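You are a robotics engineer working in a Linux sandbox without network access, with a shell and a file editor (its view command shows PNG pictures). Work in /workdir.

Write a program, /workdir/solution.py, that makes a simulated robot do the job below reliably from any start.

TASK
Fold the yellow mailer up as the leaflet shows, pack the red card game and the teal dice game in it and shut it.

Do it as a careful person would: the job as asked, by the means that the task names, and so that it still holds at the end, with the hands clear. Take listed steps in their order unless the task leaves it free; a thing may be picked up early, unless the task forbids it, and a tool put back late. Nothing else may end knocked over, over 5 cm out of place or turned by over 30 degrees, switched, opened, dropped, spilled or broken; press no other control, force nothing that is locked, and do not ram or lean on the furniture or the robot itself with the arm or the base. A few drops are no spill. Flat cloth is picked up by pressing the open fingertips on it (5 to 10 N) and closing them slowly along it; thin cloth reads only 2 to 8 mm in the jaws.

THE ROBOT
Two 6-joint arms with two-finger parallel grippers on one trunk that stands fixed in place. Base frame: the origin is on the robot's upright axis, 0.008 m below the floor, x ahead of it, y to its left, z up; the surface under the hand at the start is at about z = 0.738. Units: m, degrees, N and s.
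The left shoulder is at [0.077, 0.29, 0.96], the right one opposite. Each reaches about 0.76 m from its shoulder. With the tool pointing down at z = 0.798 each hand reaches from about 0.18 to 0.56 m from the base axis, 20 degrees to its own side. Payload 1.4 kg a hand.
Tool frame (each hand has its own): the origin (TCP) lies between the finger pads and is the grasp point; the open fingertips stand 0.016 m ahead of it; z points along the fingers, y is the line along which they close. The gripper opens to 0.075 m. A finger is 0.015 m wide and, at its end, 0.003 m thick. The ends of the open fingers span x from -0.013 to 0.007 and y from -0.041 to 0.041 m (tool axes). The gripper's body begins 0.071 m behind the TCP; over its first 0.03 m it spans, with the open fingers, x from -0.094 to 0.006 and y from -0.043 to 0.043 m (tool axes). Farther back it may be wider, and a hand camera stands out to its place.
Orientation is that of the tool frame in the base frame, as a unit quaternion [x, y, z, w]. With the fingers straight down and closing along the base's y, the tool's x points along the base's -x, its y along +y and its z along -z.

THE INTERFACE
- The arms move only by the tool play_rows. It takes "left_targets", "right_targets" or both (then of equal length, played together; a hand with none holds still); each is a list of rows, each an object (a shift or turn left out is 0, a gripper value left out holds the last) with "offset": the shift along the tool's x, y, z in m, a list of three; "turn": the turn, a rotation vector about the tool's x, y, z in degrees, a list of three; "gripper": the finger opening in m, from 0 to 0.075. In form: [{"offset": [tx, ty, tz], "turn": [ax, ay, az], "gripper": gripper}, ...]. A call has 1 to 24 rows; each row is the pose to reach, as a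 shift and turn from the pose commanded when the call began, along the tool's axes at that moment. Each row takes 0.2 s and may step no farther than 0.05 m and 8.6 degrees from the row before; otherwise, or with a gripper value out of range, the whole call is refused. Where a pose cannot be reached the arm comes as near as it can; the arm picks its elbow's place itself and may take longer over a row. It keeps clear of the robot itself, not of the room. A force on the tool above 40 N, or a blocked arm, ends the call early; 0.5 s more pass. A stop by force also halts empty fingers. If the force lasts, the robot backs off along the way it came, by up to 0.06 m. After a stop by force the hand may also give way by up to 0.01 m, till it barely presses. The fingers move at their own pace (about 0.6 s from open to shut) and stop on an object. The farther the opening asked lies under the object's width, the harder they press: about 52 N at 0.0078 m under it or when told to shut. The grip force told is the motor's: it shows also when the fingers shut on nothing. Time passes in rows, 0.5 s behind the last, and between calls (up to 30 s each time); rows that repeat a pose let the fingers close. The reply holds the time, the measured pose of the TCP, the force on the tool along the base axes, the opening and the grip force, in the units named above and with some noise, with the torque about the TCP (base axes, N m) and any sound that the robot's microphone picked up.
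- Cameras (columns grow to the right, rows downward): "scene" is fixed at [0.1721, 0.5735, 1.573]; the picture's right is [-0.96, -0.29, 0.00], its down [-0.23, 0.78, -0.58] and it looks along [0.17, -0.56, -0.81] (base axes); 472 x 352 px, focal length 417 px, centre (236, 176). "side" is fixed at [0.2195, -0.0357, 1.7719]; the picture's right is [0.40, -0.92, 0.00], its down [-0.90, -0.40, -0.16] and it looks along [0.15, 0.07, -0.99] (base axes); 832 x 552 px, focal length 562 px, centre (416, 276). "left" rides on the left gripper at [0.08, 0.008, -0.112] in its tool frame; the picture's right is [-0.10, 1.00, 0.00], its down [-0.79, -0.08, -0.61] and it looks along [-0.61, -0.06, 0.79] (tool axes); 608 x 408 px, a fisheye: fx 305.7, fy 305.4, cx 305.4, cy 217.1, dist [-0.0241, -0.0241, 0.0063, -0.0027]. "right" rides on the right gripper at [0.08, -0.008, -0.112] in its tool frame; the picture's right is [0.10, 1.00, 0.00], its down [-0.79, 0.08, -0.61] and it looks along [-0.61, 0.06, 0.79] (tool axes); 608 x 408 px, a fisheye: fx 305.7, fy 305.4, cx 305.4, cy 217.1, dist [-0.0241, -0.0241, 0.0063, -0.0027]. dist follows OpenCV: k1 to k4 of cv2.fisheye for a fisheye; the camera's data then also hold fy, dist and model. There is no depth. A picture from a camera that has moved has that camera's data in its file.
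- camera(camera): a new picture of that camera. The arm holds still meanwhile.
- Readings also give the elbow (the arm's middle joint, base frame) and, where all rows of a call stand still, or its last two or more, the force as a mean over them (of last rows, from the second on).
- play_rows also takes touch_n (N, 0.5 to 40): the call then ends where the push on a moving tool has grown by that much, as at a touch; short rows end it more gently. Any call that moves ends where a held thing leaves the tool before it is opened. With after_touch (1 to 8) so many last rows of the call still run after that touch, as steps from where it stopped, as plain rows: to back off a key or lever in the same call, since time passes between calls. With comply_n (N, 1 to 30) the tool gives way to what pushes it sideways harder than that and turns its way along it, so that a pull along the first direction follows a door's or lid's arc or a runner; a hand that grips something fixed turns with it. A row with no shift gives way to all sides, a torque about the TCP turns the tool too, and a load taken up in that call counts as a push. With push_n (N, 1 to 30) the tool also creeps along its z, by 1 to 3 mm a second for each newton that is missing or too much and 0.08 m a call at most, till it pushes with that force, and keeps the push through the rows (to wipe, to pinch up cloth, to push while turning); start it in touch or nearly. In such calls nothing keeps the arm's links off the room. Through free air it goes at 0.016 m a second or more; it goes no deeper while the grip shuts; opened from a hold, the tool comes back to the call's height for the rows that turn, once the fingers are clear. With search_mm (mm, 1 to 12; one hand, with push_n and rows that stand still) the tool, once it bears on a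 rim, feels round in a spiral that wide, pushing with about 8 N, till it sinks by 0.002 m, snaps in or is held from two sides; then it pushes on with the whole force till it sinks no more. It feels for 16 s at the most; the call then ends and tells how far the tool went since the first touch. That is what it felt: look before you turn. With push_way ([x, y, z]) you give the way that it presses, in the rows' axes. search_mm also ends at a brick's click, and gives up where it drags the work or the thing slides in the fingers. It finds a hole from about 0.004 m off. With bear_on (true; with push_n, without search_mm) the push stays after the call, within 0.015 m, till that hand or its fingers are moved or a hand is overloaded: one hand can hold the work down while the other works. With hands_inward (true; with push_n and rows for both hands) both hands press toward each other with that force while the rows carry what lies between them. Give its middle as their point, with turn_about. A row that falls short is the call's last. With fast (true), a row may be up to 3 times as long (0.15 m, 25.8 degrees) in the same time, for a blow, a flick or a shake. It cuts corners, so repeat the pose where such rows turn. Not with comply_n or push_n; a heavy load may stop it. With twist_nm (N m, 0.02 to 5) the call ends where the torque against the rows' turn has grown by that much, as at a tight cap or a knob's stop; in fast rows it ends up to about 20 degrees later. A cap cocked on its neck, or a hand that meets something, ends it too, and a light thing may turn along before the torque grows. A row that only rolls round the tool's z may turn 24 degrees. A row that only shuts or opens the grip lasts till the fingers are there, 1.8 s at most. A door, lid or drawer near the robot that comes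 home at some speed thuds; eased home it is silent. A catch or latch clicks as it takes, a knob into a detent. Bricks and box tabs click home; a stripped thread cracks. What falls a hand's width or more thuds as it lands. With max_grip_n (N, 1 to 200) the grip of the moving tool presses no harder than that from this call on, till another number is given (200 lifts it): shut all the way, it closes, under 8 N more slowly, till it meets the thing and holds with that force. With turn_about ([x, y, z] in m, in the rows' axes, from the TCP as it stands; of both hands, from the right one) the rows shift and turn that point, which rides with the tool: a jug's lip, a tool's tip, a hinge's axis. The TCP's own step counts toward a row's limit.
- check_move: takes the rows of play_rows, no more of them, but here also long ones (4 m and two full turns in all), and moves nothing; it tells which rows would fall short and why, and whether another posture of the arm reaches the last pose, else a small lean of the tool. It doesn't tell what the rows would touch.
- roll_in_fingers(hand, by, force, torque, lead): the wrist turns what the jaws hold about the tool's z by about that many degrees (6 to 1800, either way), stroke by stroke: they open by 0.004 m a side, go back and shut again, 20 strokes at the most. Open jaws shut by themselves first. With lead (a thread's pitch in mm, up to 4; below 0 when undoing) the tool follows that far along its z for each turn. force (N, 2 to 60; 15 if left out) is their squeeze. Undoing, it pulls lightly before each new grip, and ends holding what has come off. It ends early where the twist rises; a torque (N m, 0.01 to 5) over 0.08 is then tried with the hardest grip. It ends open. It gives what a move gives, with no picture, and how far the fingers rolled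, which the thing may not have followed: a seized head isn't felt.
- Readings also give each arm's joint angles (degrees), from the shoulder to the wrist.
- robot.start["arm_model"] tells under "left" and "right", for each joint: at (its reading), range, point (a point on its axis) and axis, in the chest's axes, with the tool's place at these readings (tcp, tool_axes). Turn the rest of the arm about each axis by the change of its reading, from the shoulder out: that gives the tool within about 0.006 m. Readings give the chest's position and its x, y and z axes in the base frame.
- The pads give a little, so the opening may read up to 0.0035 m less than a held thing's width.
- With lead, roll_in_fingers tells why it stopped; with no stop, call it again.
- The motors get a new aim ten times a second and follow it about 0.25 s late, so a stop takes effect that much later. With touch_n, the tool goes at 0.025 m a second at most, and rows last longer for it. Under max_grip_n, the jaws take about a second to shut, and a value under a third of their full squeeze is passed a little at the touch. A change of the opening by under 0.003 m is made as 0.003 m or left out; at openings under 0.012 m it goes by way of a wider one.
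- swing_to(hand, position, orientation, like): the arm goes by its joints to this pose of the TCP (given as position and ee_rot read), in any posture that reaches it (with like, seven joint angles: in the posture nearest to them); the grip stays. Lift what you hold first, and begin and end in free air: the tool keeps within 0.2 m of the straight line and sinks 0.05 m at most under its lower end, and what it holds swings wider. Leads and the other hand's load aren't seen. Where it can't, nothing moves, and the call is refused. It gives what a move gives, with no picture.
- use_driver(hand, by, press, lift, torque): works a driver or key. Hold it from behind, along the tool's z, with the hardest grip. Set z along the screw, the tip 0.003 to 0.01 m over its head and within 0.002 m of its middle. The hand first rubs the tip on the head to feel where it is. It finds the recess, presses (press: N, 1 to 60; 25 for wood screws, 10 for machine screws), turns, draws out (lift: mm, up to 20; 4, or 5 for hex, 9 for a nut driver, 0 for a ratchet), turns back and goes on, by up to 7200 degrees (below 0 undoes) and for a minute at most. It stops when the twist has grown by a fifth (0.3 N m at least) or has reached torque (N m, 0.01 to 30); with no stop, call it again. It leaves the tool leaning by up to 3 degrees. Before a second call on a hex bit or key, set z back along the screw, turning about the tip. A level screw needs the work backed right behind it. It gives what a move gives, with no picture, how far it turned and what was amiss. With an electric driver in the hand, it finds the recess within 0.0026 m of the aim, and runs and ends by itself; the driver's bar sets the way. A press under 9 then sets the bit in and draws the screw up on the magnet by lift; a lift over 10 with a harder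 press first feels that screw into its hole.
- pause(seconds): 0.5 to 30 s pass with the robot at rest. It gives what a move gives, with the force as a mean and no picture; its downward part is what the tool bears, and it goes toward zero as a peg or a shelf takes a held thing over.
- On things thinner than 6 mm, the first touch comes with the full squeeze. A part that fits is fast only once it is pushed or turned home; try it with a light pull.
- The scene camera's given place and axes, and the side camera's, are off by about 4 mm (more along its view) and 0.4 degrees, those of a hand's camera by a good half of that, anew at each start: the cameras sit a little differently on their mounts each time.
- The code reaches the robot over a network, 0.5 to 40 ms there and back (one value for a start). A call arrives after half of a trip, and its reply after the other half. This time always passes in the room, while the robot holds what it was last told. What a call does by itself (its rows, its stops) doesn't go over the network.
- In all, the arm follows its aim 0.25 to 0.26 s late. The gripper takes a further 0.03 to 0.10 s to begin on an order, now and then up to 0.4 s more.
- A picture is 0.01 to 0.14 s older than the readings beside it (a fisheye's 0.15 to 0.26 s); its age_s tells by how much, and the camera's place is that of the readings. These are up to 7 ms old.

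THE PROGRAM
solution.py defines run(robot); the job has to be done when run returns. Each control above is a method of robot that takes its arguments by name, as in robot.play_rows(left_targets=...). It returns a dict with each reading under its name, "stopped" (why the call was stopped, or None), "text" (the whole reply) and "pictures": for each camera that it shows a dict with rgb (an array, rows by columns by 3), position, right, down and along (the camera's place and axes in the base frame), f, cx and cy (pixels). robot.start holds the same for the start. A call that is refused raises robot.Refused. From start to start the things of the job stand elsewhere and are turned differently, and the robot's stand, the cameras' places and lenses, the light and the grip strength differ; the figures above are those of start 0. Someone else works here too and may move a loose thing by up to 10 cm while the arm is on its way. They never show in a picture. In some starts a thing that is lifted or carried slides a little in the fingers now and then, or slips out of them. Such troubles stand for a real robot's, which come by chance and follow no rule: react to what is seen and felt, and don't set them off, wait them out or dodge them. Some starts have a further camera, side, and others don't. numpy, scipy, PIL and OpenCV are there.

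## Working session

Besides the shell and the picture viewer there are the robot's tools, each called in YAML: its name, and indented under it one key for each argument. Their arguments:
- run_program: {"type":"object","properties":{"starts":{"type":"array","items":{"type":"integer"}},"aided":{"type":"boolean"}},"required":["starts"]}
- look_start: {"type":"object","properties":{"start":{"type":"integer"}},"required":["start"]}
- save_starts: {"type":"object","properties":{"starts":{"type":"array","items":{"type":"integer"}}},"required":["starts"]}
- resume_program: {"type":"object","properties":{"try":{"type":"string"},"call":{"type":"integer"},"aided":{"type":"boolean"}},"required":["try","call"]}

Start 0 reads:
time: 0.0
left_position: [0.3029, 0.1366, 1.002]
left_ee_rot: [0.003, 1.0, -0.003, -0.002]
left_ft_force: [0.3, -0.5, 0.5]
left_moment: [-0.02, -0.04, 0.02]
left_width: 0.0749
left_gripper_force: 0.1
left_joint angles: [29.5, 13.0, 0.0, 85.1, 81.9, 89.6, 29.2]
left_elbow: [0.1289, 0.2613, 1.2169]
right_position: [0.2593, -0.0893, 1.0]
right_ee_rot: [-0.003, 1.0, -0.003, 0.004]
right_ft_force: [0.2, 0.0, 0.0]
right_moment: [0.0, 0.01, 0.01]
right_width: 0.0749
right_gripper_force: 0.1
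right_joint angles: [41.2, 11.0, 0.0, 88.0, 81.0, 90.5, 40.9]
right_elbow: [0.1128, -0.254, 1.2188]
chest position: [-0.0, -0.0001, 0.9598]
chest axes: [[1.0, 0.0, 0.0], [0.0, 1.0, 0.0], [0.0, 0.0, 1.0]]
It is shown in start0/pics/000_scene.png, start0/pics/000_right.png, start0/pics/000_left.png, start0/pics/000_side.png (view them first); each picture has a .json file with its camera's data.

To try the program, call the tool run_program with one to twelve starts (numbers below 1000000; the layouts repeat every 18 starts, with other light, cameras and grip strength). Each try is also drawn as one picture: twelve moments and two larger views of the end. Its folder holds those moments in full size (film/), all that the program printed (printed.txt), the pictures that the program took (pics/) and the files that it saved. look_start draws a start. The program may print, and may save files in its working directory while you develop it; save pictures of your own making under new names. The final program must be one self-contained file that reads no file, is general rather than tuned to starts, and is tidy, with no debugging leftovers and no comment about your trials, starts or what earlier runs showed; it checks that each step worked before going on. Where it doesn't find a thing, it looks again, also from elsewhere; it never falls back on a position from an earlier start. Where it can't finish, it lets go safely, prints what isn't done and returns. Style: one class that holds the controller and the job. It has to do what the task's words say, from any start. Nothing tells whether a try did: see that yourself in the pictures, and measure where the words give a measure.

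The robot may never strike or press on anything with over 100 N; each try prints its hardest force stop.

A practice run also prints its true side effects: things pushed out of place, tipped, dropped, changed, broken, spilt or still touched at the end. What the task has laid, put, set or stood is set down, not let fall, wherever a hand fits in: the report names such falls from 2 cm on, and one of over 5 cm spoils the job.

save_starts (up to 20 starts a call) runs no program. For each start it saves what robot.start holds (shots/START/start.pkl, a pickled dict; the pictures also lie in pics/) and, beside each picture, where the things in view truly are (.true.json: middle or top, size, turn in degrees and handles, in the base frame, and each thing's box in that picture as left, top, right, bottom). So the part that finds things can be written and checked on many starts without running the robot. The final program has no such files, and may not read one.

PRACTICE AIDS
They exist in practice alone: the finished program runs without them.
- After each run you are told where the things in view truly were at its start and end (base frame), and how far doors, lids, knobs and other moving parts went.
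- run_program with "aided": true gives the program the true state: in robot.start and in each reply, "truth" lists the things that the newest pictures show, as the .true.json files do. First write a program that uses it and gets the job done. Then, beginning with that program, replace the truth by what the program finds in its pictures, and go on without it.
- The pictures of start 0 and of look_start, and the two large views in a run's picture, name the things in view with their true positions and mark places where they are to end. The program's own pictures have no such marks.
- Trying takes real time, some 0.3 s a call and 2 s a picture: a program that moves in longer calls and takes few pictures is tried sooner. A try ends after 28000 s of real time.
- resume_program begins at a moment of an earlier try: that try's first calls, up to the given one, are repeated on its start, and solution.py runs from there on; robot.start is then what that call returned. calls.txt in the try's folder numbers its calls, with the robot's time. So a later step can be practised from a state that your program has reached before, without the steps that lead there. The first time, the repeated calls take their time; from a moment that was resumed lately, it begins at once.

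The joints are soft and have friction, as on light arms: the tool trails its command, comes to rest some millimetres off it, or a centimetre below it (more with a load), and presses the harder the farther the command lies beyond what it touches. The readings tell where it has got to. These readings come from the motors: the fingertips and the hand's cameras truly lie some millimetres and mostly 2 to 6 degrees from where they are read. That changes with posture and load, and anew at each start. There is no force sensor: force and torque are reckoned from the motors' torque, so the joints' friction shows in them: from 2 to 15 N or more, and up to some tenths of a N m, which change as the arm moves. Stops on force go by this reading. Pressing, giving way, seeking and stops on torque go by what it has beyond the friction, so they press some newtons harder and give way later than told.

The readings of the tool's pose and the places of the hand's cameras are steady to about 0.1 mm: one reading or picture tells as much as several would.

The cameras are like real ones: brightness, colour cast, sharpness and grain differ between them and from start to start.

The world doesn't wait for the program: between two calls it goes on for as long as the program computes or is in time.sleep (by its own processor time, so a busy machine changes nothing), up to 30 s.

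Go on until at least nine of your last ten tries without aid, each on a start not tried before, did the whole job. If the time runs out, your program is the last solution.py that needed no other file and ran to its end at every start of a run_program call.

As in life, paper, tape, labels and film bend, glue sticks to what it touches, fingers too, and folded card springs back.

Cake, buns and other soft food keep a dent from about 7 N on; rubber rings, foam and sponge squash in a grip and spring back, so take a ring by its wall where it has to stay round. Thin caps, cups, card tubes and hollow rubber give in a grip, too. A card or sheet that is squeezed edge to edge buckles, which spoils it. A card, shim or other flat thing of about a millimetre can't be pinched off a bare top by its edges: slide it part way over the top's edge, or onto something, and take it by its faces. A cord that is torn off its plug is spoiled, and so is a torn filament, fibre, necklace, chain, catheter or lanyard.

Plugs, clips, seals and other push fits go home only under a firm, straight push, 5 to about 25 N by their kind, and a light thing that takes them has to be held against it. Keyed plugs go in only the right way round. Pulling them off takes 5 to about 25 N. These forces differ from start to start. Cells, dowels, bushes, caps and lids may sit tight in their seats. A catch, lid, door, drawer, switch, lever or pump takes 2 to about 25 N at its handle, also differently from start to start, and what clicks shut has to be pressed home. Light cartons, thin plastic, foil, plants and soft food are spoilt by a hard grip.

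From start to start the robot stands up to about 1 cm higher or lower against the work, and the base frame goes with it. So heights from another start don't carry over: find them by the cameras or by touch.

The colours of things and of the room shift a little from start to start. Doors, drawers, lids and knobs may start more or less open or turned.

```bash
cd /workdir && ls -laR . | head -50 && cat start0/pics/*.json
```

```text
.:
total 16
drwxr-xr-x  4 agent agent 4096 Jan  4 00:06 .
drwxr-xr-x 22 root  root  4096 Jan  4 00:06 ..
drwxr-xr-x  2 agent agent 4096 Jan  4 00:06 pics
drwxr-xr-x  3 agent agent 4096 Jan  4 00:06 start0

./pics:
total 8
drwxr-xr-x 2 agent agent 4096 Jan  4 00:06 .
drwxr-xr-x 4 agent agent 4096 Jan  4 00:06 ..

./start0:
total 12
drwxr-xr-x 3 agent agent 4096 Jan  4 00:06 .
drwxr-xr-x 4 agent agent 4096 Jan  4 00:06 ..
drwxr-xr-x 2 agent agent 4096 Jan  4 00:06 pics

./start0/pics:
total 1612
drwxr-xr-x 2 agent agent   4096 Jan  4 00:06 .
drwxr-xr-x 3 agent agent   4096 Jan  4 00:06 ..
-rw-r--r-- 1 agent agent    277 Jan  1  1970 000_left.json
-rw-r--r-- 1 agent agent 386062 Jan  1  1970 000_left.png
-rw-r--r-- 1 agent agent    277 Jan  1  1970 000_right.json
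-rw-r--r-- 1 agent agent 391383 Jan  1  1970 000_right.png
-rw-r--r-- 1 agent agent    197 Jan  1  1970 000_scene.json
-rw-r--r-- 1 agent agent 247866 Jan  1  1970 000_scene.png
-rw-r--r-- 1 agent agent    198 Jan  1  1970 000_side.json
-rw-r--r-- 1 agent agent 591479 Jan  1  1970 000_side.png
{"position": [0.2247, 0.1445, 1.1151], "right": [0.1022, 0.9948, -0.006], "down": [0.7887, -0.0774, 0.6098], "along": [0.6062, -0.0671, -0.7925], "f": 305.7, "cx": 305.4, "cy": 217.1, "fy": 305.4, "dist": [-0.0241, -0.0241, 0.0063, -0.0027], "model": "fisheye", "age_s": 0.251}{"position": [0.1807, -0.0956, 1.1119], "right": [-0.102, 0.9947, -0.0065], "down": [0.7828, 0.0842, 0.6165], "along": [0.6138, 0.0579, -0.7873], "f": 305.7, "cx": 305.4, "cy": 217.1, "fy": 305.4, "dist": [-0.0241, -0.0241, 0.0063, -0.0027], "model": "fisheye", "age_s": 0.182}{"position": [0.1721, 0.5735, 1.573], "right": [-0.9584, -0.2856, 0.0], "down": [-0.2322, 0.7793, -0.582], "along": [0.1662, -0.5578, -0.8132], "f": 417.3, "cx": 236.0, "cy": 176.0, "age_s": 0.101}{"position": [0.2195, -0.0357, 1.7719], "right": [0.4035, -0.915, 0.0], "down": [-0.9028, -0.3981, -0.1628], "along": [0.1489, 0.0657, -0.9867], "f": 562.0, "cx": 416.0, "cy": 276.0, "age_s": 0.094}
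```

View /workdir/start0/pics/000_scene.png

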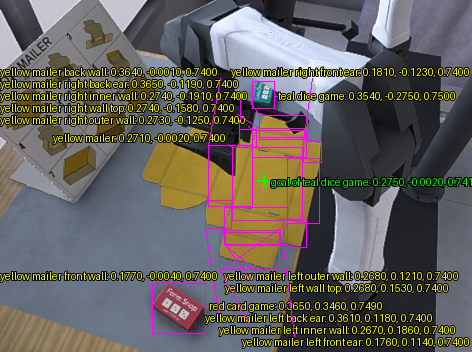

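View /workdir/start0/pics/000_side.png

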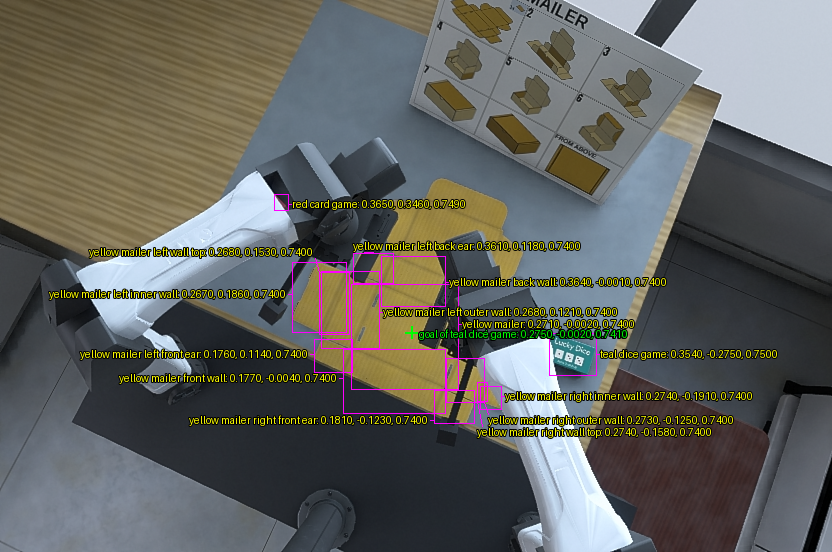

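View /workdir/start0/pics/000_left.png

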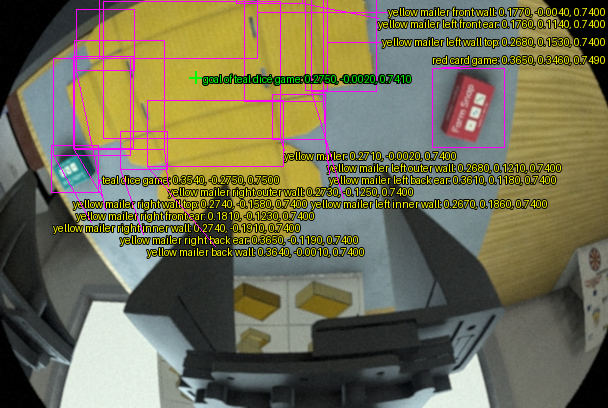

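View /workdir/start0/pics/000_right.png

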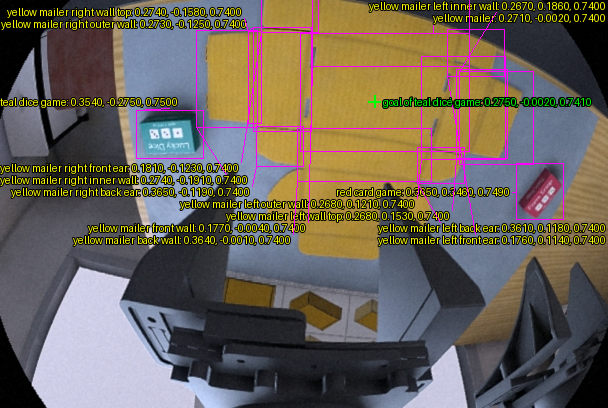

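save_starts:
  starts: [0,1,2,3,4,5,6,7,8,9,10,11,12,13,14,15,16,17]

```text
shots/0: start.pkl, pics/000_scene.true.json, pics/000_right.true.json, pics/000_left.true.json, pics/000_side.true.json
shots/1: start.pkl, pics/000_scene.true.json, pics/000_right.true.json, pics/000_left.true.json, pics/000_side.true.json
shots/2: start.pkl, pics/000_scene.true.json, pics/000_right.true.json, pics/000_left.true.json, pics/000_side.true.json
shots/3: start.pkl, pics/000_scene.true.json, pics/000_right.true.json, pics/000_left.true.json, pics/000_side.true.json
shots/4: start.pkl, pics/000_scene.true.json, pics/000_right.true.json, pics/000_left.true.json, pics/000_side.true.json
shots/5: start.pkl, pics/000_scene.true.json, pics/000_right.true.json, pics/000_left.true.json, pics/000_side.true.json
shots/6: start.pkl, pics/000_scene.true.json, pics/000_right.true.json, pics/000_left.true.json, pics/000_side.true.json
shots/7: start.pkl, pics/000_scene.true.json, pics/000_right.true.json, pics/000_left.true.json, pics/000_side.true.json
shots/8: start.pkl, pics/000_scene.true.json, pics/000_right.true.json, pics/000_left.true.json, pics/000_side.true.json
shots/9: start.pkl, pics/000_scene.true.json, pics/000_right.true.json, pics/000_left.true.json, pics/000_side.true.json
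shots/10: start.pkl, pics/000_scene.true.json, pics/000_right.true.json, pics/000_left.true.json, pics/000_side.true.json
shots/11: start.pkl, pics/000_scene.true.json, pics/000_right.true.json, pics/000_left.true.json, pics/000_side.true.json
shots/12: start.pkl, pics/000_scene.true.json, pics/000_right.true.json, pics/000_left.true.json, pics/000_side.true.json
shots/13: start.pkl, pics/000_scene.true.json, pics/000_right.true.json, pics/000_left.true.json, pics/000_side.true.json
shots/14: start.pkl, pics/000_scene.true.json, pics/000_right.true.json, pics/000_left.true.json, pics/000_side.true.json
shots/15: start.pkl, pics/000_scene.true.json, pics/000_right.true.json, pics/000_left.true.json, pics/000_side.true.json
shots/16: start.pkl, pics/000_scene.true.json, pics/000_right.true.json, pics/000_left.true.json, pics/000_side.true.json
shots/17: start.pkl, pics/000_scene.true.json, pics/000_right.true.json, pics/000_left.true.json, pics/000_side.true.json
```

```bash
cd /workdir && ls -R shots/0 && cat shots/0/pics/*side*.true.json; nproc; free -g; python3 -c "import sys; print(sys.version)"; pip list 2>/dev/null
```

```text
shots/0:
pics
start.pkl

shots/0/pics:
000_left.json
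000_left.png
000_left.true.json
000_right.json
000_right.png
000_right.true.json
000_scene.json
000_scene.png
000_scene.true.json
000_side.json
000_side.png
000_side.true.json
{"time_s": 0.0, "things": [{"name": "yellow mailer", "centre": [0.271, -0.002, 0.74], "size": [0.186, 0.128, 0.003], "yaw": -89.0, "tilt": 0, "foot_top_z": [0.738, 0.741], "box": [351, 284, 458, 389]}, {"name": "red card game", "centre": [0.365, 0.346, 0.749], "size": [0.088, 0.052, 0.022], "yaw": 164.0, "tilt": 0, "foot_top_z": [0.738, 0.76], "box": [274, 194, 288, 210]}, {"name": "yellow mailer inside", "top": [0.275, -0.002, 0.741], "size": [0.142, 0.101], "yaw": -89.0}, {"name": "teal dice game", "centre": [0.354, -0.275, 0.75], "size": [0.08, 0.05, 0.024], "yaw": -86.0, "tilt": 0, "foot_top_z": [0.738, 0.762], "box": [549, 333, 596, 375]}, {"name": "yellow mailer right outer wall", "centre": [0.273, -0.125, 0.74], "moves": "turns", "axis": [-1.0, -0.02, 0.0], "pivot": [0.272, -0.096, 0.74], "now": 0.0, "shut_open": [90.0, 0.0], "box": [446, 358, 484, 402]}, {"name": "yellow mailer left outer wall", "centre": [0.268, 0.121, 0.74], "moves": "turns", "axis": [1.0, 0.02, 0.0], "pivot": [0.269, 0.091, 0.74], "now": 0.0, "shut_open": [90.0, 0.0], "box": [321, 271, 379, 348]}, {"name": "yellow mailer left wall top", "centre": [0.268, 0.153, 0.74], "moves": "turns", "axis": [1.0, 0.02, 0.0], "pivot": [0.268, 0.15, 0.74], "now": 0.0, "shut_open": [90.0, 0.0], "box": [319, 272, 349, 334]}, {"name": "yellow mailer left back ear", "centre": [0.361, 0.118, 0.74], "handles": [[0.356, 0.141, 0.74]], "moves": "turns", "axis": [1.0, 0.02, 0.0], "pivot": [0.363, 0.089, 0.74], "now": 0.0, "shut_open": [90.0, 0.0], "box": [353, 253, 393, 283]}, {"name": "yellow mailer left inner wall", "centre": [0.267, 0.186, 0.74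], "handles": [[0.267, 0.207, 0.74]], "moves": "turns", "axis": [1.0, 0.02, 0.0], "pivot": [0.268, 0.157, 0.74], "now": 0.0, "shut_open": [90.0, 0.0], "box": [292, 262, 346, 332]}, {"name": "yellow mailer right wall top", "centre": [0.274, -0.158, 0.74], "moves": "turns", "axis": [-1.0, -0.02, 0.0], "pivot": [0.273, -0.155, 0.74], "now": 0.0, "shut_open": [90.0, 0.0], "box": [477, 382, 487, 401]}, {"name": "yellow mailer right front ear", "centre": [0.181, -0.123, 0.74], "handles": [[0.185, -0.146, 0.74]], "moves": "turns", "axis": [-1.0, -0.02, 0.0], "pivot": [0.178, -0.094, 0.74], "now": -0.0, "shut_open": [90.0, 0.0], "box": [434, 390, 474, 423]}, {"name": "yellow mailer right inner wall", "centre": [0.274, -0.191, 0.74], "handles": [[0.274, -0.212, 0.74]], "moves": "turns", "axis": [-1.0, -0.02, 0.0], "pivot": [0.274, -0.161, 0.74], "now": 0.0, "shut_open": [90.0, 0.0], "box": [480, 386, 501, 409]}, {"name": "yellow mailer right back ear", "centre": [0.365, -0.119, 0.74], "handles": [[0.361, -0.143, 0.74]], "moves": "turns", "axis": [-1.0, -0.02, 0.0], "pivot": [0.367, -0.091, 0.74], "now": 0.0, "shut_open": [90.0, 0.0]}, {"name": "yellow mailer front wall", "centre": [0.177, -0.004, 0.74], "moves": "turns", "axis": [-0.02, 1.0, 0.0], "pivot": [0.207, -0.004, 0.74], "now": 0.0, "shut_open": [90.0, 0.0], "box": [343, 349, 445, 413]}, {"name": "yellow mailer left front ear", "centre": [0.176, 0.114, 0.74], "handles": [[0.18, 0.138, 0.74]], "moves": "turns", "axis": [1.0, 0.02, 0.0], "pivot": [0.175, 0.086, 0.74], "now": -0.0, "shut_open": [90.0, 0.0], "box": [314, 339, 352, 372]}, {"name": "yellow mailer back wall", "centre": [0.364, -0.001, 0.74], "moves": "turns", "axis": [0.02, -1.0, 0.0], "pivot": [0.335, -0.001, 0.74], "now": -0.0, "shut_open": [90.0, 0.0], "box":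 [381, 256, 445, 306]}]}2
               total        used        free      shared  buff/cache   available
Mem:               3           0           3           0           0           3
Swap:              0           0           0
3.13.15 (main, Aug  5 2026, 12:25:43) [GCC 15.3.0]
```

```bash
cd /workdir && python3 - <<'E'
import json,glob,pickle
for s in range(18):
    d={}
    for f in glob.glob(f'shots/{s}/pics/*.true.json'):
        for t in json.load(open(f))['things']:
            t.pop('box',None); d[t['name']]=t
    if s==0:
        for k,v in d.items(): print(v)
    print(s,[(k,d[k].get('centre',d[k].get('top')),d[k].get('size'),d[k].get('yaw')) for k in sorted(d) if 'size' in d[k]])
st=pickle.load(open('shots/0/start.pkl','rb'))
for k,v in st.items():
    if k!='pictures': print(k,v)
import numpy, scipy, cv2, PIL
print(numpy.__version__, scipy.__version__, cv2.__version__)
E
python3 -c "import matplotlib" ; python3 -c "import mujoco"; which gcc g++
```

```text
{'name': 'yellow mailer', 'centre': [0.271, -0.002, 0.74], 'size': [0.186, 0.128, 0.003], 'yaw': -89.0, 'tilt': 0, 'foot_top_z': [0.738, 0.741]}
{'name': 'red card game', 'centre': [0.365, 0.346, 0.749], 'size': [0.088, 0.052, 0.022], 'yaw': 164.0, 'tilt': 0, 'foot_top_z': [0.738, 0.76]}
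{'name': 'yellow mailer inside', 'top': [0.275, -0.002, 0.741], 'size': [0.142, 0.101], 'yaw': -89.0}
{'name': 'teal dice game', 'centre': [0.354, -0.275, 0.75], 'size': [0.08, 0.05, 0.024], 'yaw': -86.0, 'tilt': 0, 'foot_top_z': [0.738, 0.762]}
{'name': 'yellow mailer right outer wall', 'centre': [0.273, -0.125, 0.74], 'moves': 'turns', 'axis': [-1.0, -0.02, 0.0], 'pivot': [0.272, -0.096, 0.74], 'now': 0.0, 'shut_open': [90.0, 0.0]}
{'name': 'yellow mailer left outer wall', 'centre': [0.268, 0.121, 0.74], 'moves': 'turns', 'axis': [1.0, 0.02, 0.0], 'pivot': [0.269, 0.091, 0.74], 'now': 0.0, 'shut_open': [90.0, 0.0]}
{'name': 'yellow mailer left wall top', 'centre': [0.268, 0.153, 0.74], 'moves': 'turns', 'axis': [1.0, 0.02, 0.0], 'pivot': [0.268, 0.15, 0.74], 'now': 0.0, 'shut_open': [90.0, 0.0]}
{'name': 'yellow mailer left back ear', 'centre': [0.361, 0.118, 0.74], 'handles': [[0.356, 0.141, 0.74]], 'moves': 'turns', 'axis': [1.0, 0.02, 0.0], 'pivot': [0.363, 0.089, 0.74], 'now': 0.0, 'shut_open': [90.0, 0.0]}
{'name': 'yellow mailer left inner wall', 'centre': [0.267, 0.186, 0.74], 'handles': [[0.267, 0.207, 0.74]], 'moves': 'turns', 'axis': [1.0, 0.02, 0.0], 'pivot': [0.268, 0.157, 0.74], 'now': 0.0, 'shut_open': [90.0, 0.0]}
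{'name': 'yellow mailer right wall top', 'centre': [0.274, -0.158, 0.74], 'moves': 'turns', 'axis': [-1.0, -0.02, 0.0], 'pivot': [0.273, -0.155, 0.74], 'now': 0.0, 'shut_open': [90.0, 0.0]}
{'name': 'yellow mailer right front ear', 'centre': [0.181, -0.123, 0.74], 'handles': [[0.185, -0.146, 0.74]], 'moves': 'turns', 'axis': [-1.0, -0.02, 0.0], 'pivot': [0.178, -0.094, 0.74], 'now': -0.0, 'shut_open': [90.0, 0.0]}
{'name': 'yellow mailer right inner wall', 'centre': [0.274, -0.191, 0.74], 'handles': [[0.274, -0.212, 0.74]], 'moves': 'turns', 'axis': [-1.0, -0.02, 0.0], 'pivot': [0.274, -0.161, 0.74], 'now': 0.0, 'shut_open': [90.0, 0.0]}
{'name': 'yellow mailer right back ear', 'centre': [0.365, -0.119, 0.74], 'handles': [[0.361, -0.143, 0.74]], 'moves': 'turns', 'axis': [-1.0, -0.02, 0.0], 'pivot': [0.367, -0.091, 0.74], 'now': 0.0, 'shut_open': [90.0, 0.0]}
{'name': 'yellow mailer front wall', 'centre': [0.177, -0.004, 0.74], 'moves': 'turns', 'axis': [-0.02, 1.0, 0.0], 'pivot': [0.207, -0.004, 0.74], 'now': 0.0, 'shut_open': [90.0, 0.0]}
{'name': 'yellow mailer left front ear', 'centre': [0.176, 0.114, 0.74], 'handles': [[0.18, 0.138, 0.74]], 'moves': 'turns', 'axis': [1.0, 0.02, 0.0], 'pivot': [0.175, 0.086, 0.74], 'now': -0.0, 'shut_open': [90.0, 0.0]}
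{'name': 'yellow mailer back wall', 'centre': [0.364, -0.001, 0.74], 'moves': 'turns', 'axis': [0.02, -1.0, 0.0], 'pivot': [0.335, -0.001, 0.74], 'now': -0.0, 'shut_open': [90.0, 0.0]}
0 [('red card game', [0.365, 0.346, 0.749], [0.088, 0.052, 0.022], 164.0), ('teal dice game', [0.354, -0.275, 0.75], [0.08, 0.05, 0.024], -86.0), ('yellow mailer', [0.271, -0.002, 0.74], [0.186, 0.128, 0.003], -89.0), ('yellow mailer inside', [0.275, -0.002, 0.741], [0.142, 0.101], -89.0)]
1 [('red card game', [0.463, 0.343, 0.751], [0.088, 0.052, 0.022], -125.0), ('teal dice game', [0.468, -0.292, 0.752], [0.08, 0.05, 0.024], -99.0), ('yellow mailer', [0.399, 0.039, 0.741], [0.186, 0.128, 0.003], -83.0), ('yellow mailer inside', [0.403, 0.04, 0.743], [0.142, 0.101], -83.0)]
2 [('red card game', [0.501, 0.255, 0.751], [0.088, 0.052, 0.022], -3.0), ('teal dice game', [0.508, -0.324, 0.752], [0.08, 0.05, 0.024], -93.0), ('yellow mailer', [0.448, 0.007, 0.741], [0.186, 0.128, 0.003], -97.0), ('yellow mailer inside', [0.452, 0.006, 0.743], [0.142, 0.101], -97.0)]
3 [('red card game', [0.392, 0.307, 0.743], [0.088, 0.052, 0.022], 127.0), ('teal dice game', [0.482, -0.372, 0.744], [0.08, 0.05, 0.024], -94.0), ('yellow mailer', [0.369, -0.066, 0.733], [0.186, 0.128, 0.003], -104.0), ('yellow mailer inside', [0.372, -0.067, 0.735], [0.142, 0.101], -104.0)]
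4 [('red card game', [0.342, 0.428, 0.742], [0.088, 0.052, 0.022], -91.0), ('teal dice game', [0.405, -0.222, 0.743], [0.08, 0.05, 0.024], 178.0), ('yellow mailer', [0.307, 0.066, 0.732], [0.186, 0.128, 0.003], -93.0), ('yellow mailer inside', [0.311, 0.066, 0.734], [0.142, 0.101], -93.0)]
5 [('red card game', [0.533, 0.273, 0.734], [0.088, 0.052, 0.022], -158.0), ('teal dice game', [0.478, -0.402, 0.735], [0.08, 0.05, 0.024], -83.0), ('yellow mailer', [0.422, -0.061, 0.724], [0.186, 0.128, 0.003], -93.0), ('yellow mailer inside', [0.426, -0.061, 0.726], [0.142, 0.101], -93.0)]
6 [('red card game', [0.563, 0.219, 0.736], [0.088, 0.052, 0.022], -160.0), ('teal dice game', [0.493, -0.415, 0.737], [0.08, 0.05, 0.024], -110.0), ('yellow mailer', [0.453, -0.159, 0.727], [0.186, 0.128, 0.003], -103.0), ('yellow mailer inside', [0.456, -0.16, 0.728], [0.142, 0.101], -103.0)]
7 [('red card game', [0.395, 0.32, 0.744], [0.088, 0.052, 0.022], -63.0), ('teal dice game', [0.345, -0.326, 0.745], [0.08, 0.05, 0.024], -104.0), ('yellow mailer', [0.279, -0.027, 0.734], [0.186, 0.128, 0.003], -79.0), ('yellow mailer inside', [0.283, -0.026, 0.736], [0.142, 0.101], -79.0)]
8 [('red card game', [0.386, 0.392, 0.748], [0.088, 0.052, 0.022], 81.0), ('teal dice game', [0.393, -0.289, 0.749], [0.08, 0.05, 0.024], -88.0), ('yellow mailer', [0.33, 0.031, 0.738], [0.186, 0.128, 0.003], -100.0), ('yellow mailer inside', [0.334, 0.03, 0.74], [0.142, 0.101], -100.0)]
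9 [('red card game', [0.449, 0.294, 0.732], [0.088, 0.052, 0.022], 3.0), ('teal dice game', [0.456, -0.259, 0.733], [0.08, 0.05, 0.024], -97.0), ('yellow mailer', [0.404, 0.038, 0.723], [0.186, 0.128, 0.003], -97.0), ('yellow mailer inside', [0.408, 0.037, 0.724], [0.142, 0.101], -97.0)]
10 [('red card game', [0.355, 0.287, 0.742], [0.088, 0.052, 0.022], -93.0), ('teal dice game', [0.326, -0.374, 0.743], [0.08, 0.05, 0.024], -98.0), ('yellow mailer', [0.248, -0.092, 0.732], [0.186, 0.128, 0.003], -97.0), ('yellow mailer inside', [0.252, -0.093, 0.734], [0.142, 0.101], -97.0)]
11 [('red card game', [0.442, 0.376, 0.75], [0.088, 0.052, 0.022], -137.0), ('teal dice game', [0.388, -0.253, 0.751], [0.08, 0.05, 0.024], -73.0), ('yellow mailer', [0.329, 0.039, 0.74], [0.186, 0.128, 0.003], -86.0), ('yellow mailer inside', [0.333, 0.04, 0.742], [0.142, 0.101], -86.0)]
12 [('red card game', [0.521, 0.215, 0.731], [0.088, 0.052, 0.022], 42.0), ('teal dice game', [0.527, -0.385, 0.732], [0.08, 0.05, 0.024], -106.0), ('yellow mailer', [0.468, -0.151, 0.722], [0.186, 0.128, 0.003], -98.0), ('yellow mailer inside', [0.472, -0.152, 0.723], [0.142, 0.101], -98.0)]
13 [('red card game', [0.413, 0.214, 0.738], [0.088, 0.052, 0.022], -54.0), ('teal dice game', [0.428, -0.361, 0.739], [0.08, 0.05, 0.024], -91.0), ('yellow mailer', [0.353, -0.056, 0.729], [0.186, 0.128, 0.003], -84.0), ('yellow mailer inside', [0.357, -0.056, 0.73], [0.142, 0.101], -84.0)]
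14 [('red card game', [0.318, 0.365, 0.741], [0.088, 0.052, 0.022], -106.0), ('teal dice game', [0.339, -0.331, 0.742], [0.08, 0.05, 0.024], -112.0), ('yellow mailer', [0.279, 0.001, 0.732], [0.186, 0.128, 0.003], -110.0), ('yellow mailer inside', [0.282, 0.0, 0.733], [0.142, 0.101], -110.0)]
15 [('red card game', [0.454, 0.216, 0.74], [0.088, 0.052, 0.022], -172.0), ('teal dice game', [0.364, -0.436, 0.741], [0.08, 0.05, 0.024], 93.0), ('yellow mailer', [0.302, -0.163, 0.73], [0.186, 0.128, 0.003], -89.0), ('yellow mailer inside', [0.306, -0.163, 0.732], [0.142, 0.101], -89.0)]
16 [('red card game', [0.379, 0.344, 0.744], [0.088, 0.052, 0.022], 86.0), ('teal dice game', [0.451, -0.341, 0.745], [0.08, 0.05, 0.024], -76.0), ('yellow mailer', [0.316, -0.016, 0.735], [0.186, 0.128, 0.003], -90.0), ('yellow mailer inside', [0.32, -0.016, 0.736], [0.142, 0.101], -90.0)]
17 [('red card game', [0.391, 0.204, 0.744], [0.088, 0.052, 0.022], -30.0), ('teal dice game', [0.336, -0.41, 0.745], [0.08, 0.05, 0.024], -85.0), ('yellow mailer', [0.345, -0.143, 0.735], [0.186, 0.128, 0.003], -96.0), ('yellow mailer inside', [0.349, -0.143, 0.736], [0.142, 0.101], -96.0)]
stopped None
text time: 0.0
left_position: [0.3029, 0.1366, 1.002]
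left_ee_rot: [0.003, 1.0, -0.003, -0.002]
left_ft_force: [0.3, -0.5, 0.5]
left_moment: [-0.02, -0.04, 0.02]
left_width: 0.0749
left_gripper_force: 0.1
left_joint angles: [29.5, 13.0, 0.0, 85.1, 81.9, 89.6, 29.2]
left_elbow: [0.1289, 0.2613, 1.2169]
right_position: [0.2593, -0.0893, 1.0]
right_ee_rot: [-0.003, 1.0, -0.003, 0.004]
right_ft_force: [0.2, 0.0, 0.0]
right_moment: [0.0, 0.01, 0.01]
right_width: 0.0749
right_gripper_force: 0.1
right_joint angles: [41.2, 11.0, 0.0, 88.0, 81.0, 90.5, 40.9]
right_elbow: [0.1128, -0.254, 1.2188]
chest position: [-0.0, -0.0001, 0.9598]
chest axes: [[1.0, 0.0, 0.0], [0.0, 1.0, 0.0], [0.0, 0.0, 1.0]]
time 0.0
left_position [0.3029, 0.1366, 1.002]
left_ee_rot [0.003, 1.0, -0.003, -0.002]
left_ft_force [0.3, -0.5, 0.5]
left_moment [-0.02, -0.04, 0.02]
left_width 0.0749
left_gripper_force 0.1
left_joint angles [29.5, 13.0, 0.0, 85.1, 81.9, 89.6, 29.2]
left_elbow [0.1289, 0.2613, 1.2169]
right_position [0.2593, -0.0893, 1.0]
right_ee_rot [-0.003, 1.0, -0.003, 0.004]
right_ft_force [0.2, 0.0, 0.0]
right_moment [0.0, 0.01, 0.01]
right_width 0.0749
right_gripper_force 0.1
right_joint angles [41.2, 11.0, 0.0, 88.0, 81.0, 90.5, 40.9]
right_elbow [0.1128, -0.254, 1.2188]
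chest position [-0.0, -0.0001, 0.9598]
chest axes [[1.0, 0.0, 0.0], [0.0, 1.0, 0.0], [0.0, 0.0, 1.0]]
arm_model {'left': {'at': [29.49, 13.0, 0.0, 85.1, 81.88, 89.63, 29.24], 'range': [[-148.0, 173.0], [-88.0, 118.0], [0.0, 0.0], [2.0, 175.0], [-88.0, 88.0], [2.0, 178.0], [-118.0, 118.0]], 'point': [[0.06, 0.3, -0.0409], [0.0774, 0.2901, 0.0], [0.0774, 0.2901, 0.0], [0.1291, 0.2609, 0.2572], [0.3476, 0.1373, 0.2821], [0.382, 0.1179, 0.2081], [0.3475, 0.1371, 0.1728]], 'axis': [[0.0, 0.0, -1.0], [0.4923, 0.8704, 0.0], [0.0, 0.0, 0.0], [0.4923, 0.8704, 0.0], [0.4923, 0.8704, 0.0], [0.8704, -0.4923, 0.0004], [0.0028, 0.0057, 1.0]], 'slides': [False, False, False, False, False, False, False], 'tcp': [0.3031, 0.1366, 0.0419], 'tool_axes': [[-1.0, 0.0044, 0.0028], [0.0044, 1.0, -0.0057], [-0.0028, -0.0057, -1.0]]}, 'right': {'at': [41.15, 10.98, 0.0, 87.95, 81.0, 90.5, 40.88], 'range': [[-148.0, 173.0], [-88.0, 118.0], [0.0, 0.0], [2.0, 175.0], [-88.0, 88.0], [2.0, 178.0], [-118.0, 118.0]], 'point': [[0.06, -0.3, -0.0409], [0.075, -0.2868, 0.0], [0.075, -0.2868, 0.0], [0.1129, -0.2537, 0.2592], [0.3022, -0.0883, 0.2804], [0.332, -0.0623, 0.2065], [0.3025, -0.0885, 0.1711]], 'axis': [[0.0, 0.0, 1.0], [-0.6581, 0.753, 0.0], [0.0, 0.0, 0.0], [-0.6581, 0.753, 0.0], [-0.6581, 0.753, 0.0], [-0.753, -0.6581, -0.0013], [0.0068, -0.0058, -1.0]], 'slides': [False, False, False, False, False, False, False], 'tcp': [0.2594, -0.0895, 0.0398], 'tool_axes': [[-1.0, -0.0048, -0.0067], [-0.0047, 1.0, -0.0058], [0.0068, -0.0058, -1.0]]}}
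2.3.5 1.16.1 4.12.0Traceback (most recent call last):
  File "<string>", line 1, in <module>
    import matplotlib
ModuleNotFoundError: No module named 'matplotlib'
which: no gcc in (/usr/local/sbin:/usr/local/bin:/usr/sbin:/usr/bin:/sbin:/bin)
which: no g++ in (/usr/local/sbin:/usr/local/bin:/usr/sbin:/usr/bin:/sbin:/bin)
```

```bash
cd /workdir && mkdir -p v && python3 - <<'E'
from PIL import Image
im=Image.open('shots/0/pics/000_side.png'); 
im.crop((400,0,720,215)).resize((1600,1075),Image.LANCZOS).save('v/leaf.png')
W=Image.new('RGB',(472*4,352*3))
for s in range(12):
    W.paste(Image.open(f'shots/{s}/pics/000_scene.png'),((s%4)*472,(s//4)*352))
W.save('v/scenes.png')
E
```

```text
(no output)
```

View /workdir/v/leaf.png

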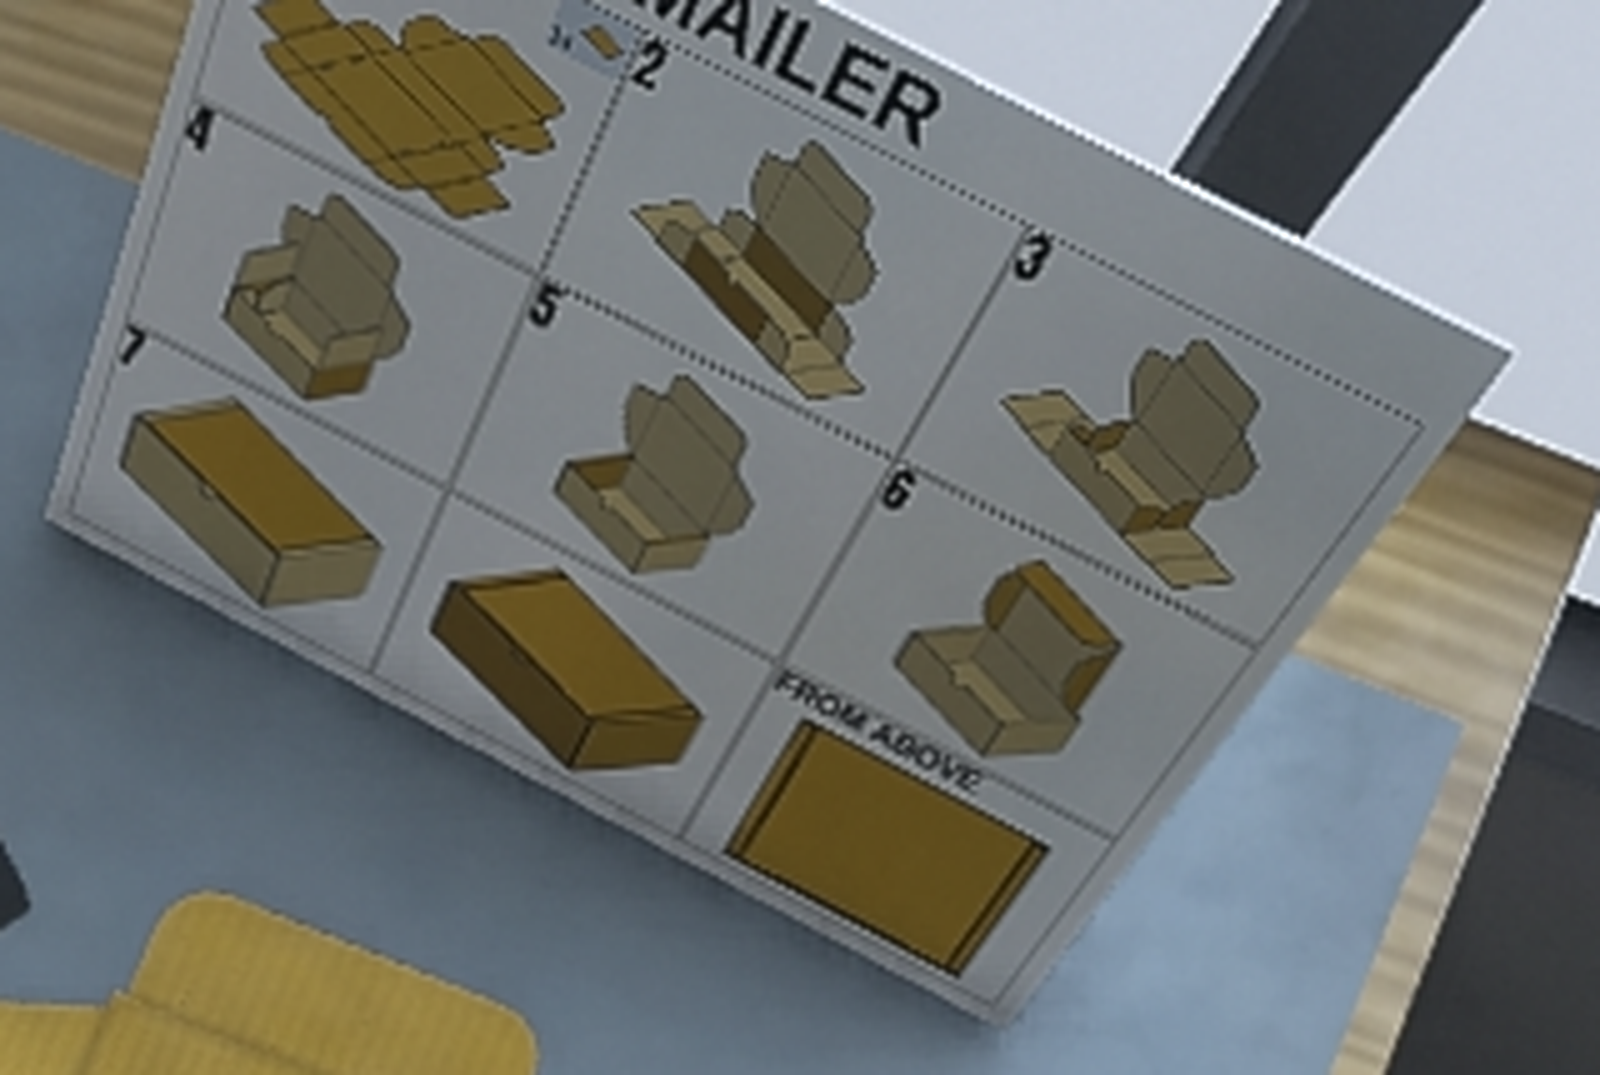

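View /workdir/v/scenes.png

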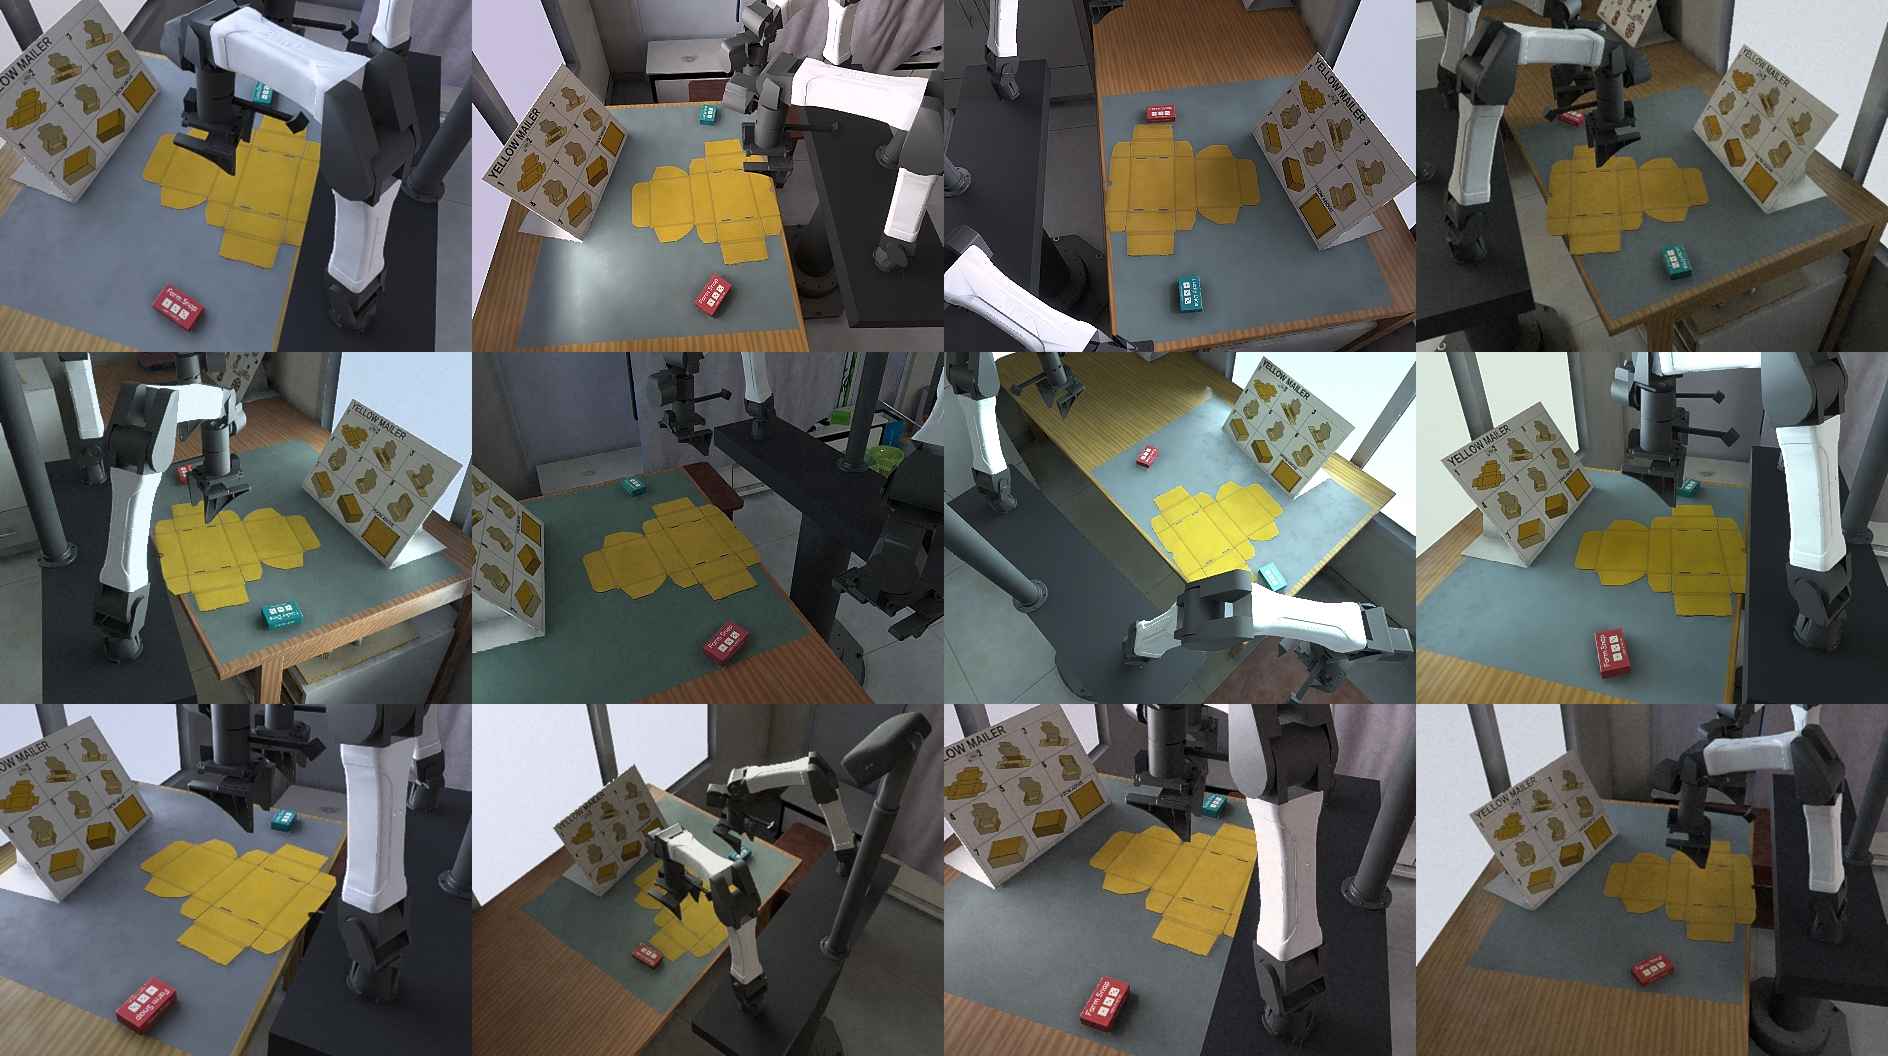

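look_start:
  start: 2

```text
time: 0.0
left_position: [0.3311, 0.5174, 0.9529]
left_ee_rot: [-0.001, 1.0, 0.008, 0.001]
left_ft_force: [-0.4, 0.1, -0.3]
left_moment: [-0.01, 0.02, -0.01]
left_width: 0.075
left_gripper_force: 0.1
left_joint angles: [-34.3, 24.2, 0.0, 81.4, 73.9, 90.7, -34.2]
left_elbow: [0.1661, 0.3719, 1.2011]
right_position: [0.3234, -0.5317, 0.9533]
right_ee_rot: [0.003, 1.0, -0.01, 0.002]
right_ft_force: [0.2, -0.1, -0.2]
right_moment: [0.0, -0.02, 0.01]
right_width: 0.075
right_gripper_force: 0.1
right_joint angles: [-36.7, 24.5, 0.0, 80.7, 73.9, 90.8, -36.4]
right_elbow: [0.1639, -0.377, 1.2]
chest position: [-0.0001, 0.0, 0.9599]
chest axes: [[1.0, -0.0003, 0.0], [0.0003, 1.0, 0.0], [0.0, 0.0, 1.0]]
pictures: runs/002_start2/pics/000_scene.png, runs/002_start2/pics/000_right.png, runs/002_start2/pics/000_left.png, runs/002_start2/pics/000_side.png
```

```bash
cd /workdir && python3 - <<'E'
import sys; sys.path.insert(0,'/workdir')
from lib_dev import *
for s in (2,5,15):
    st,d=load(s)
    c=st['pictures']['side']
    m=d['yellow mailer']; a=np.radians(m['yaw']+90)
    u=np.array([np.cos(a),np.sin(a),0]); v=np.array([-np.sin(a),np.cos(a),0])
    o=np.array(m['centre']); o[2]=m['foot_top_z'][1]
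    U,V=np.meshgrid(np.arange(0.45,-0.2,-0.0005),np.arange(0.3,-0.3,-0.0005),indexing='ij')
    P=o+U[...,None]*u+V[...,None]*v
    px=project(c,P).astype(np.float32)
    im=cv2.remap(c['rgb'],px[...,0],px[...,1],cv2.INTER_CUBIC)
    cv2.imwrite(f'v/rect{s}.png',im[...,::-1])
E
```

```text
(no output)
```

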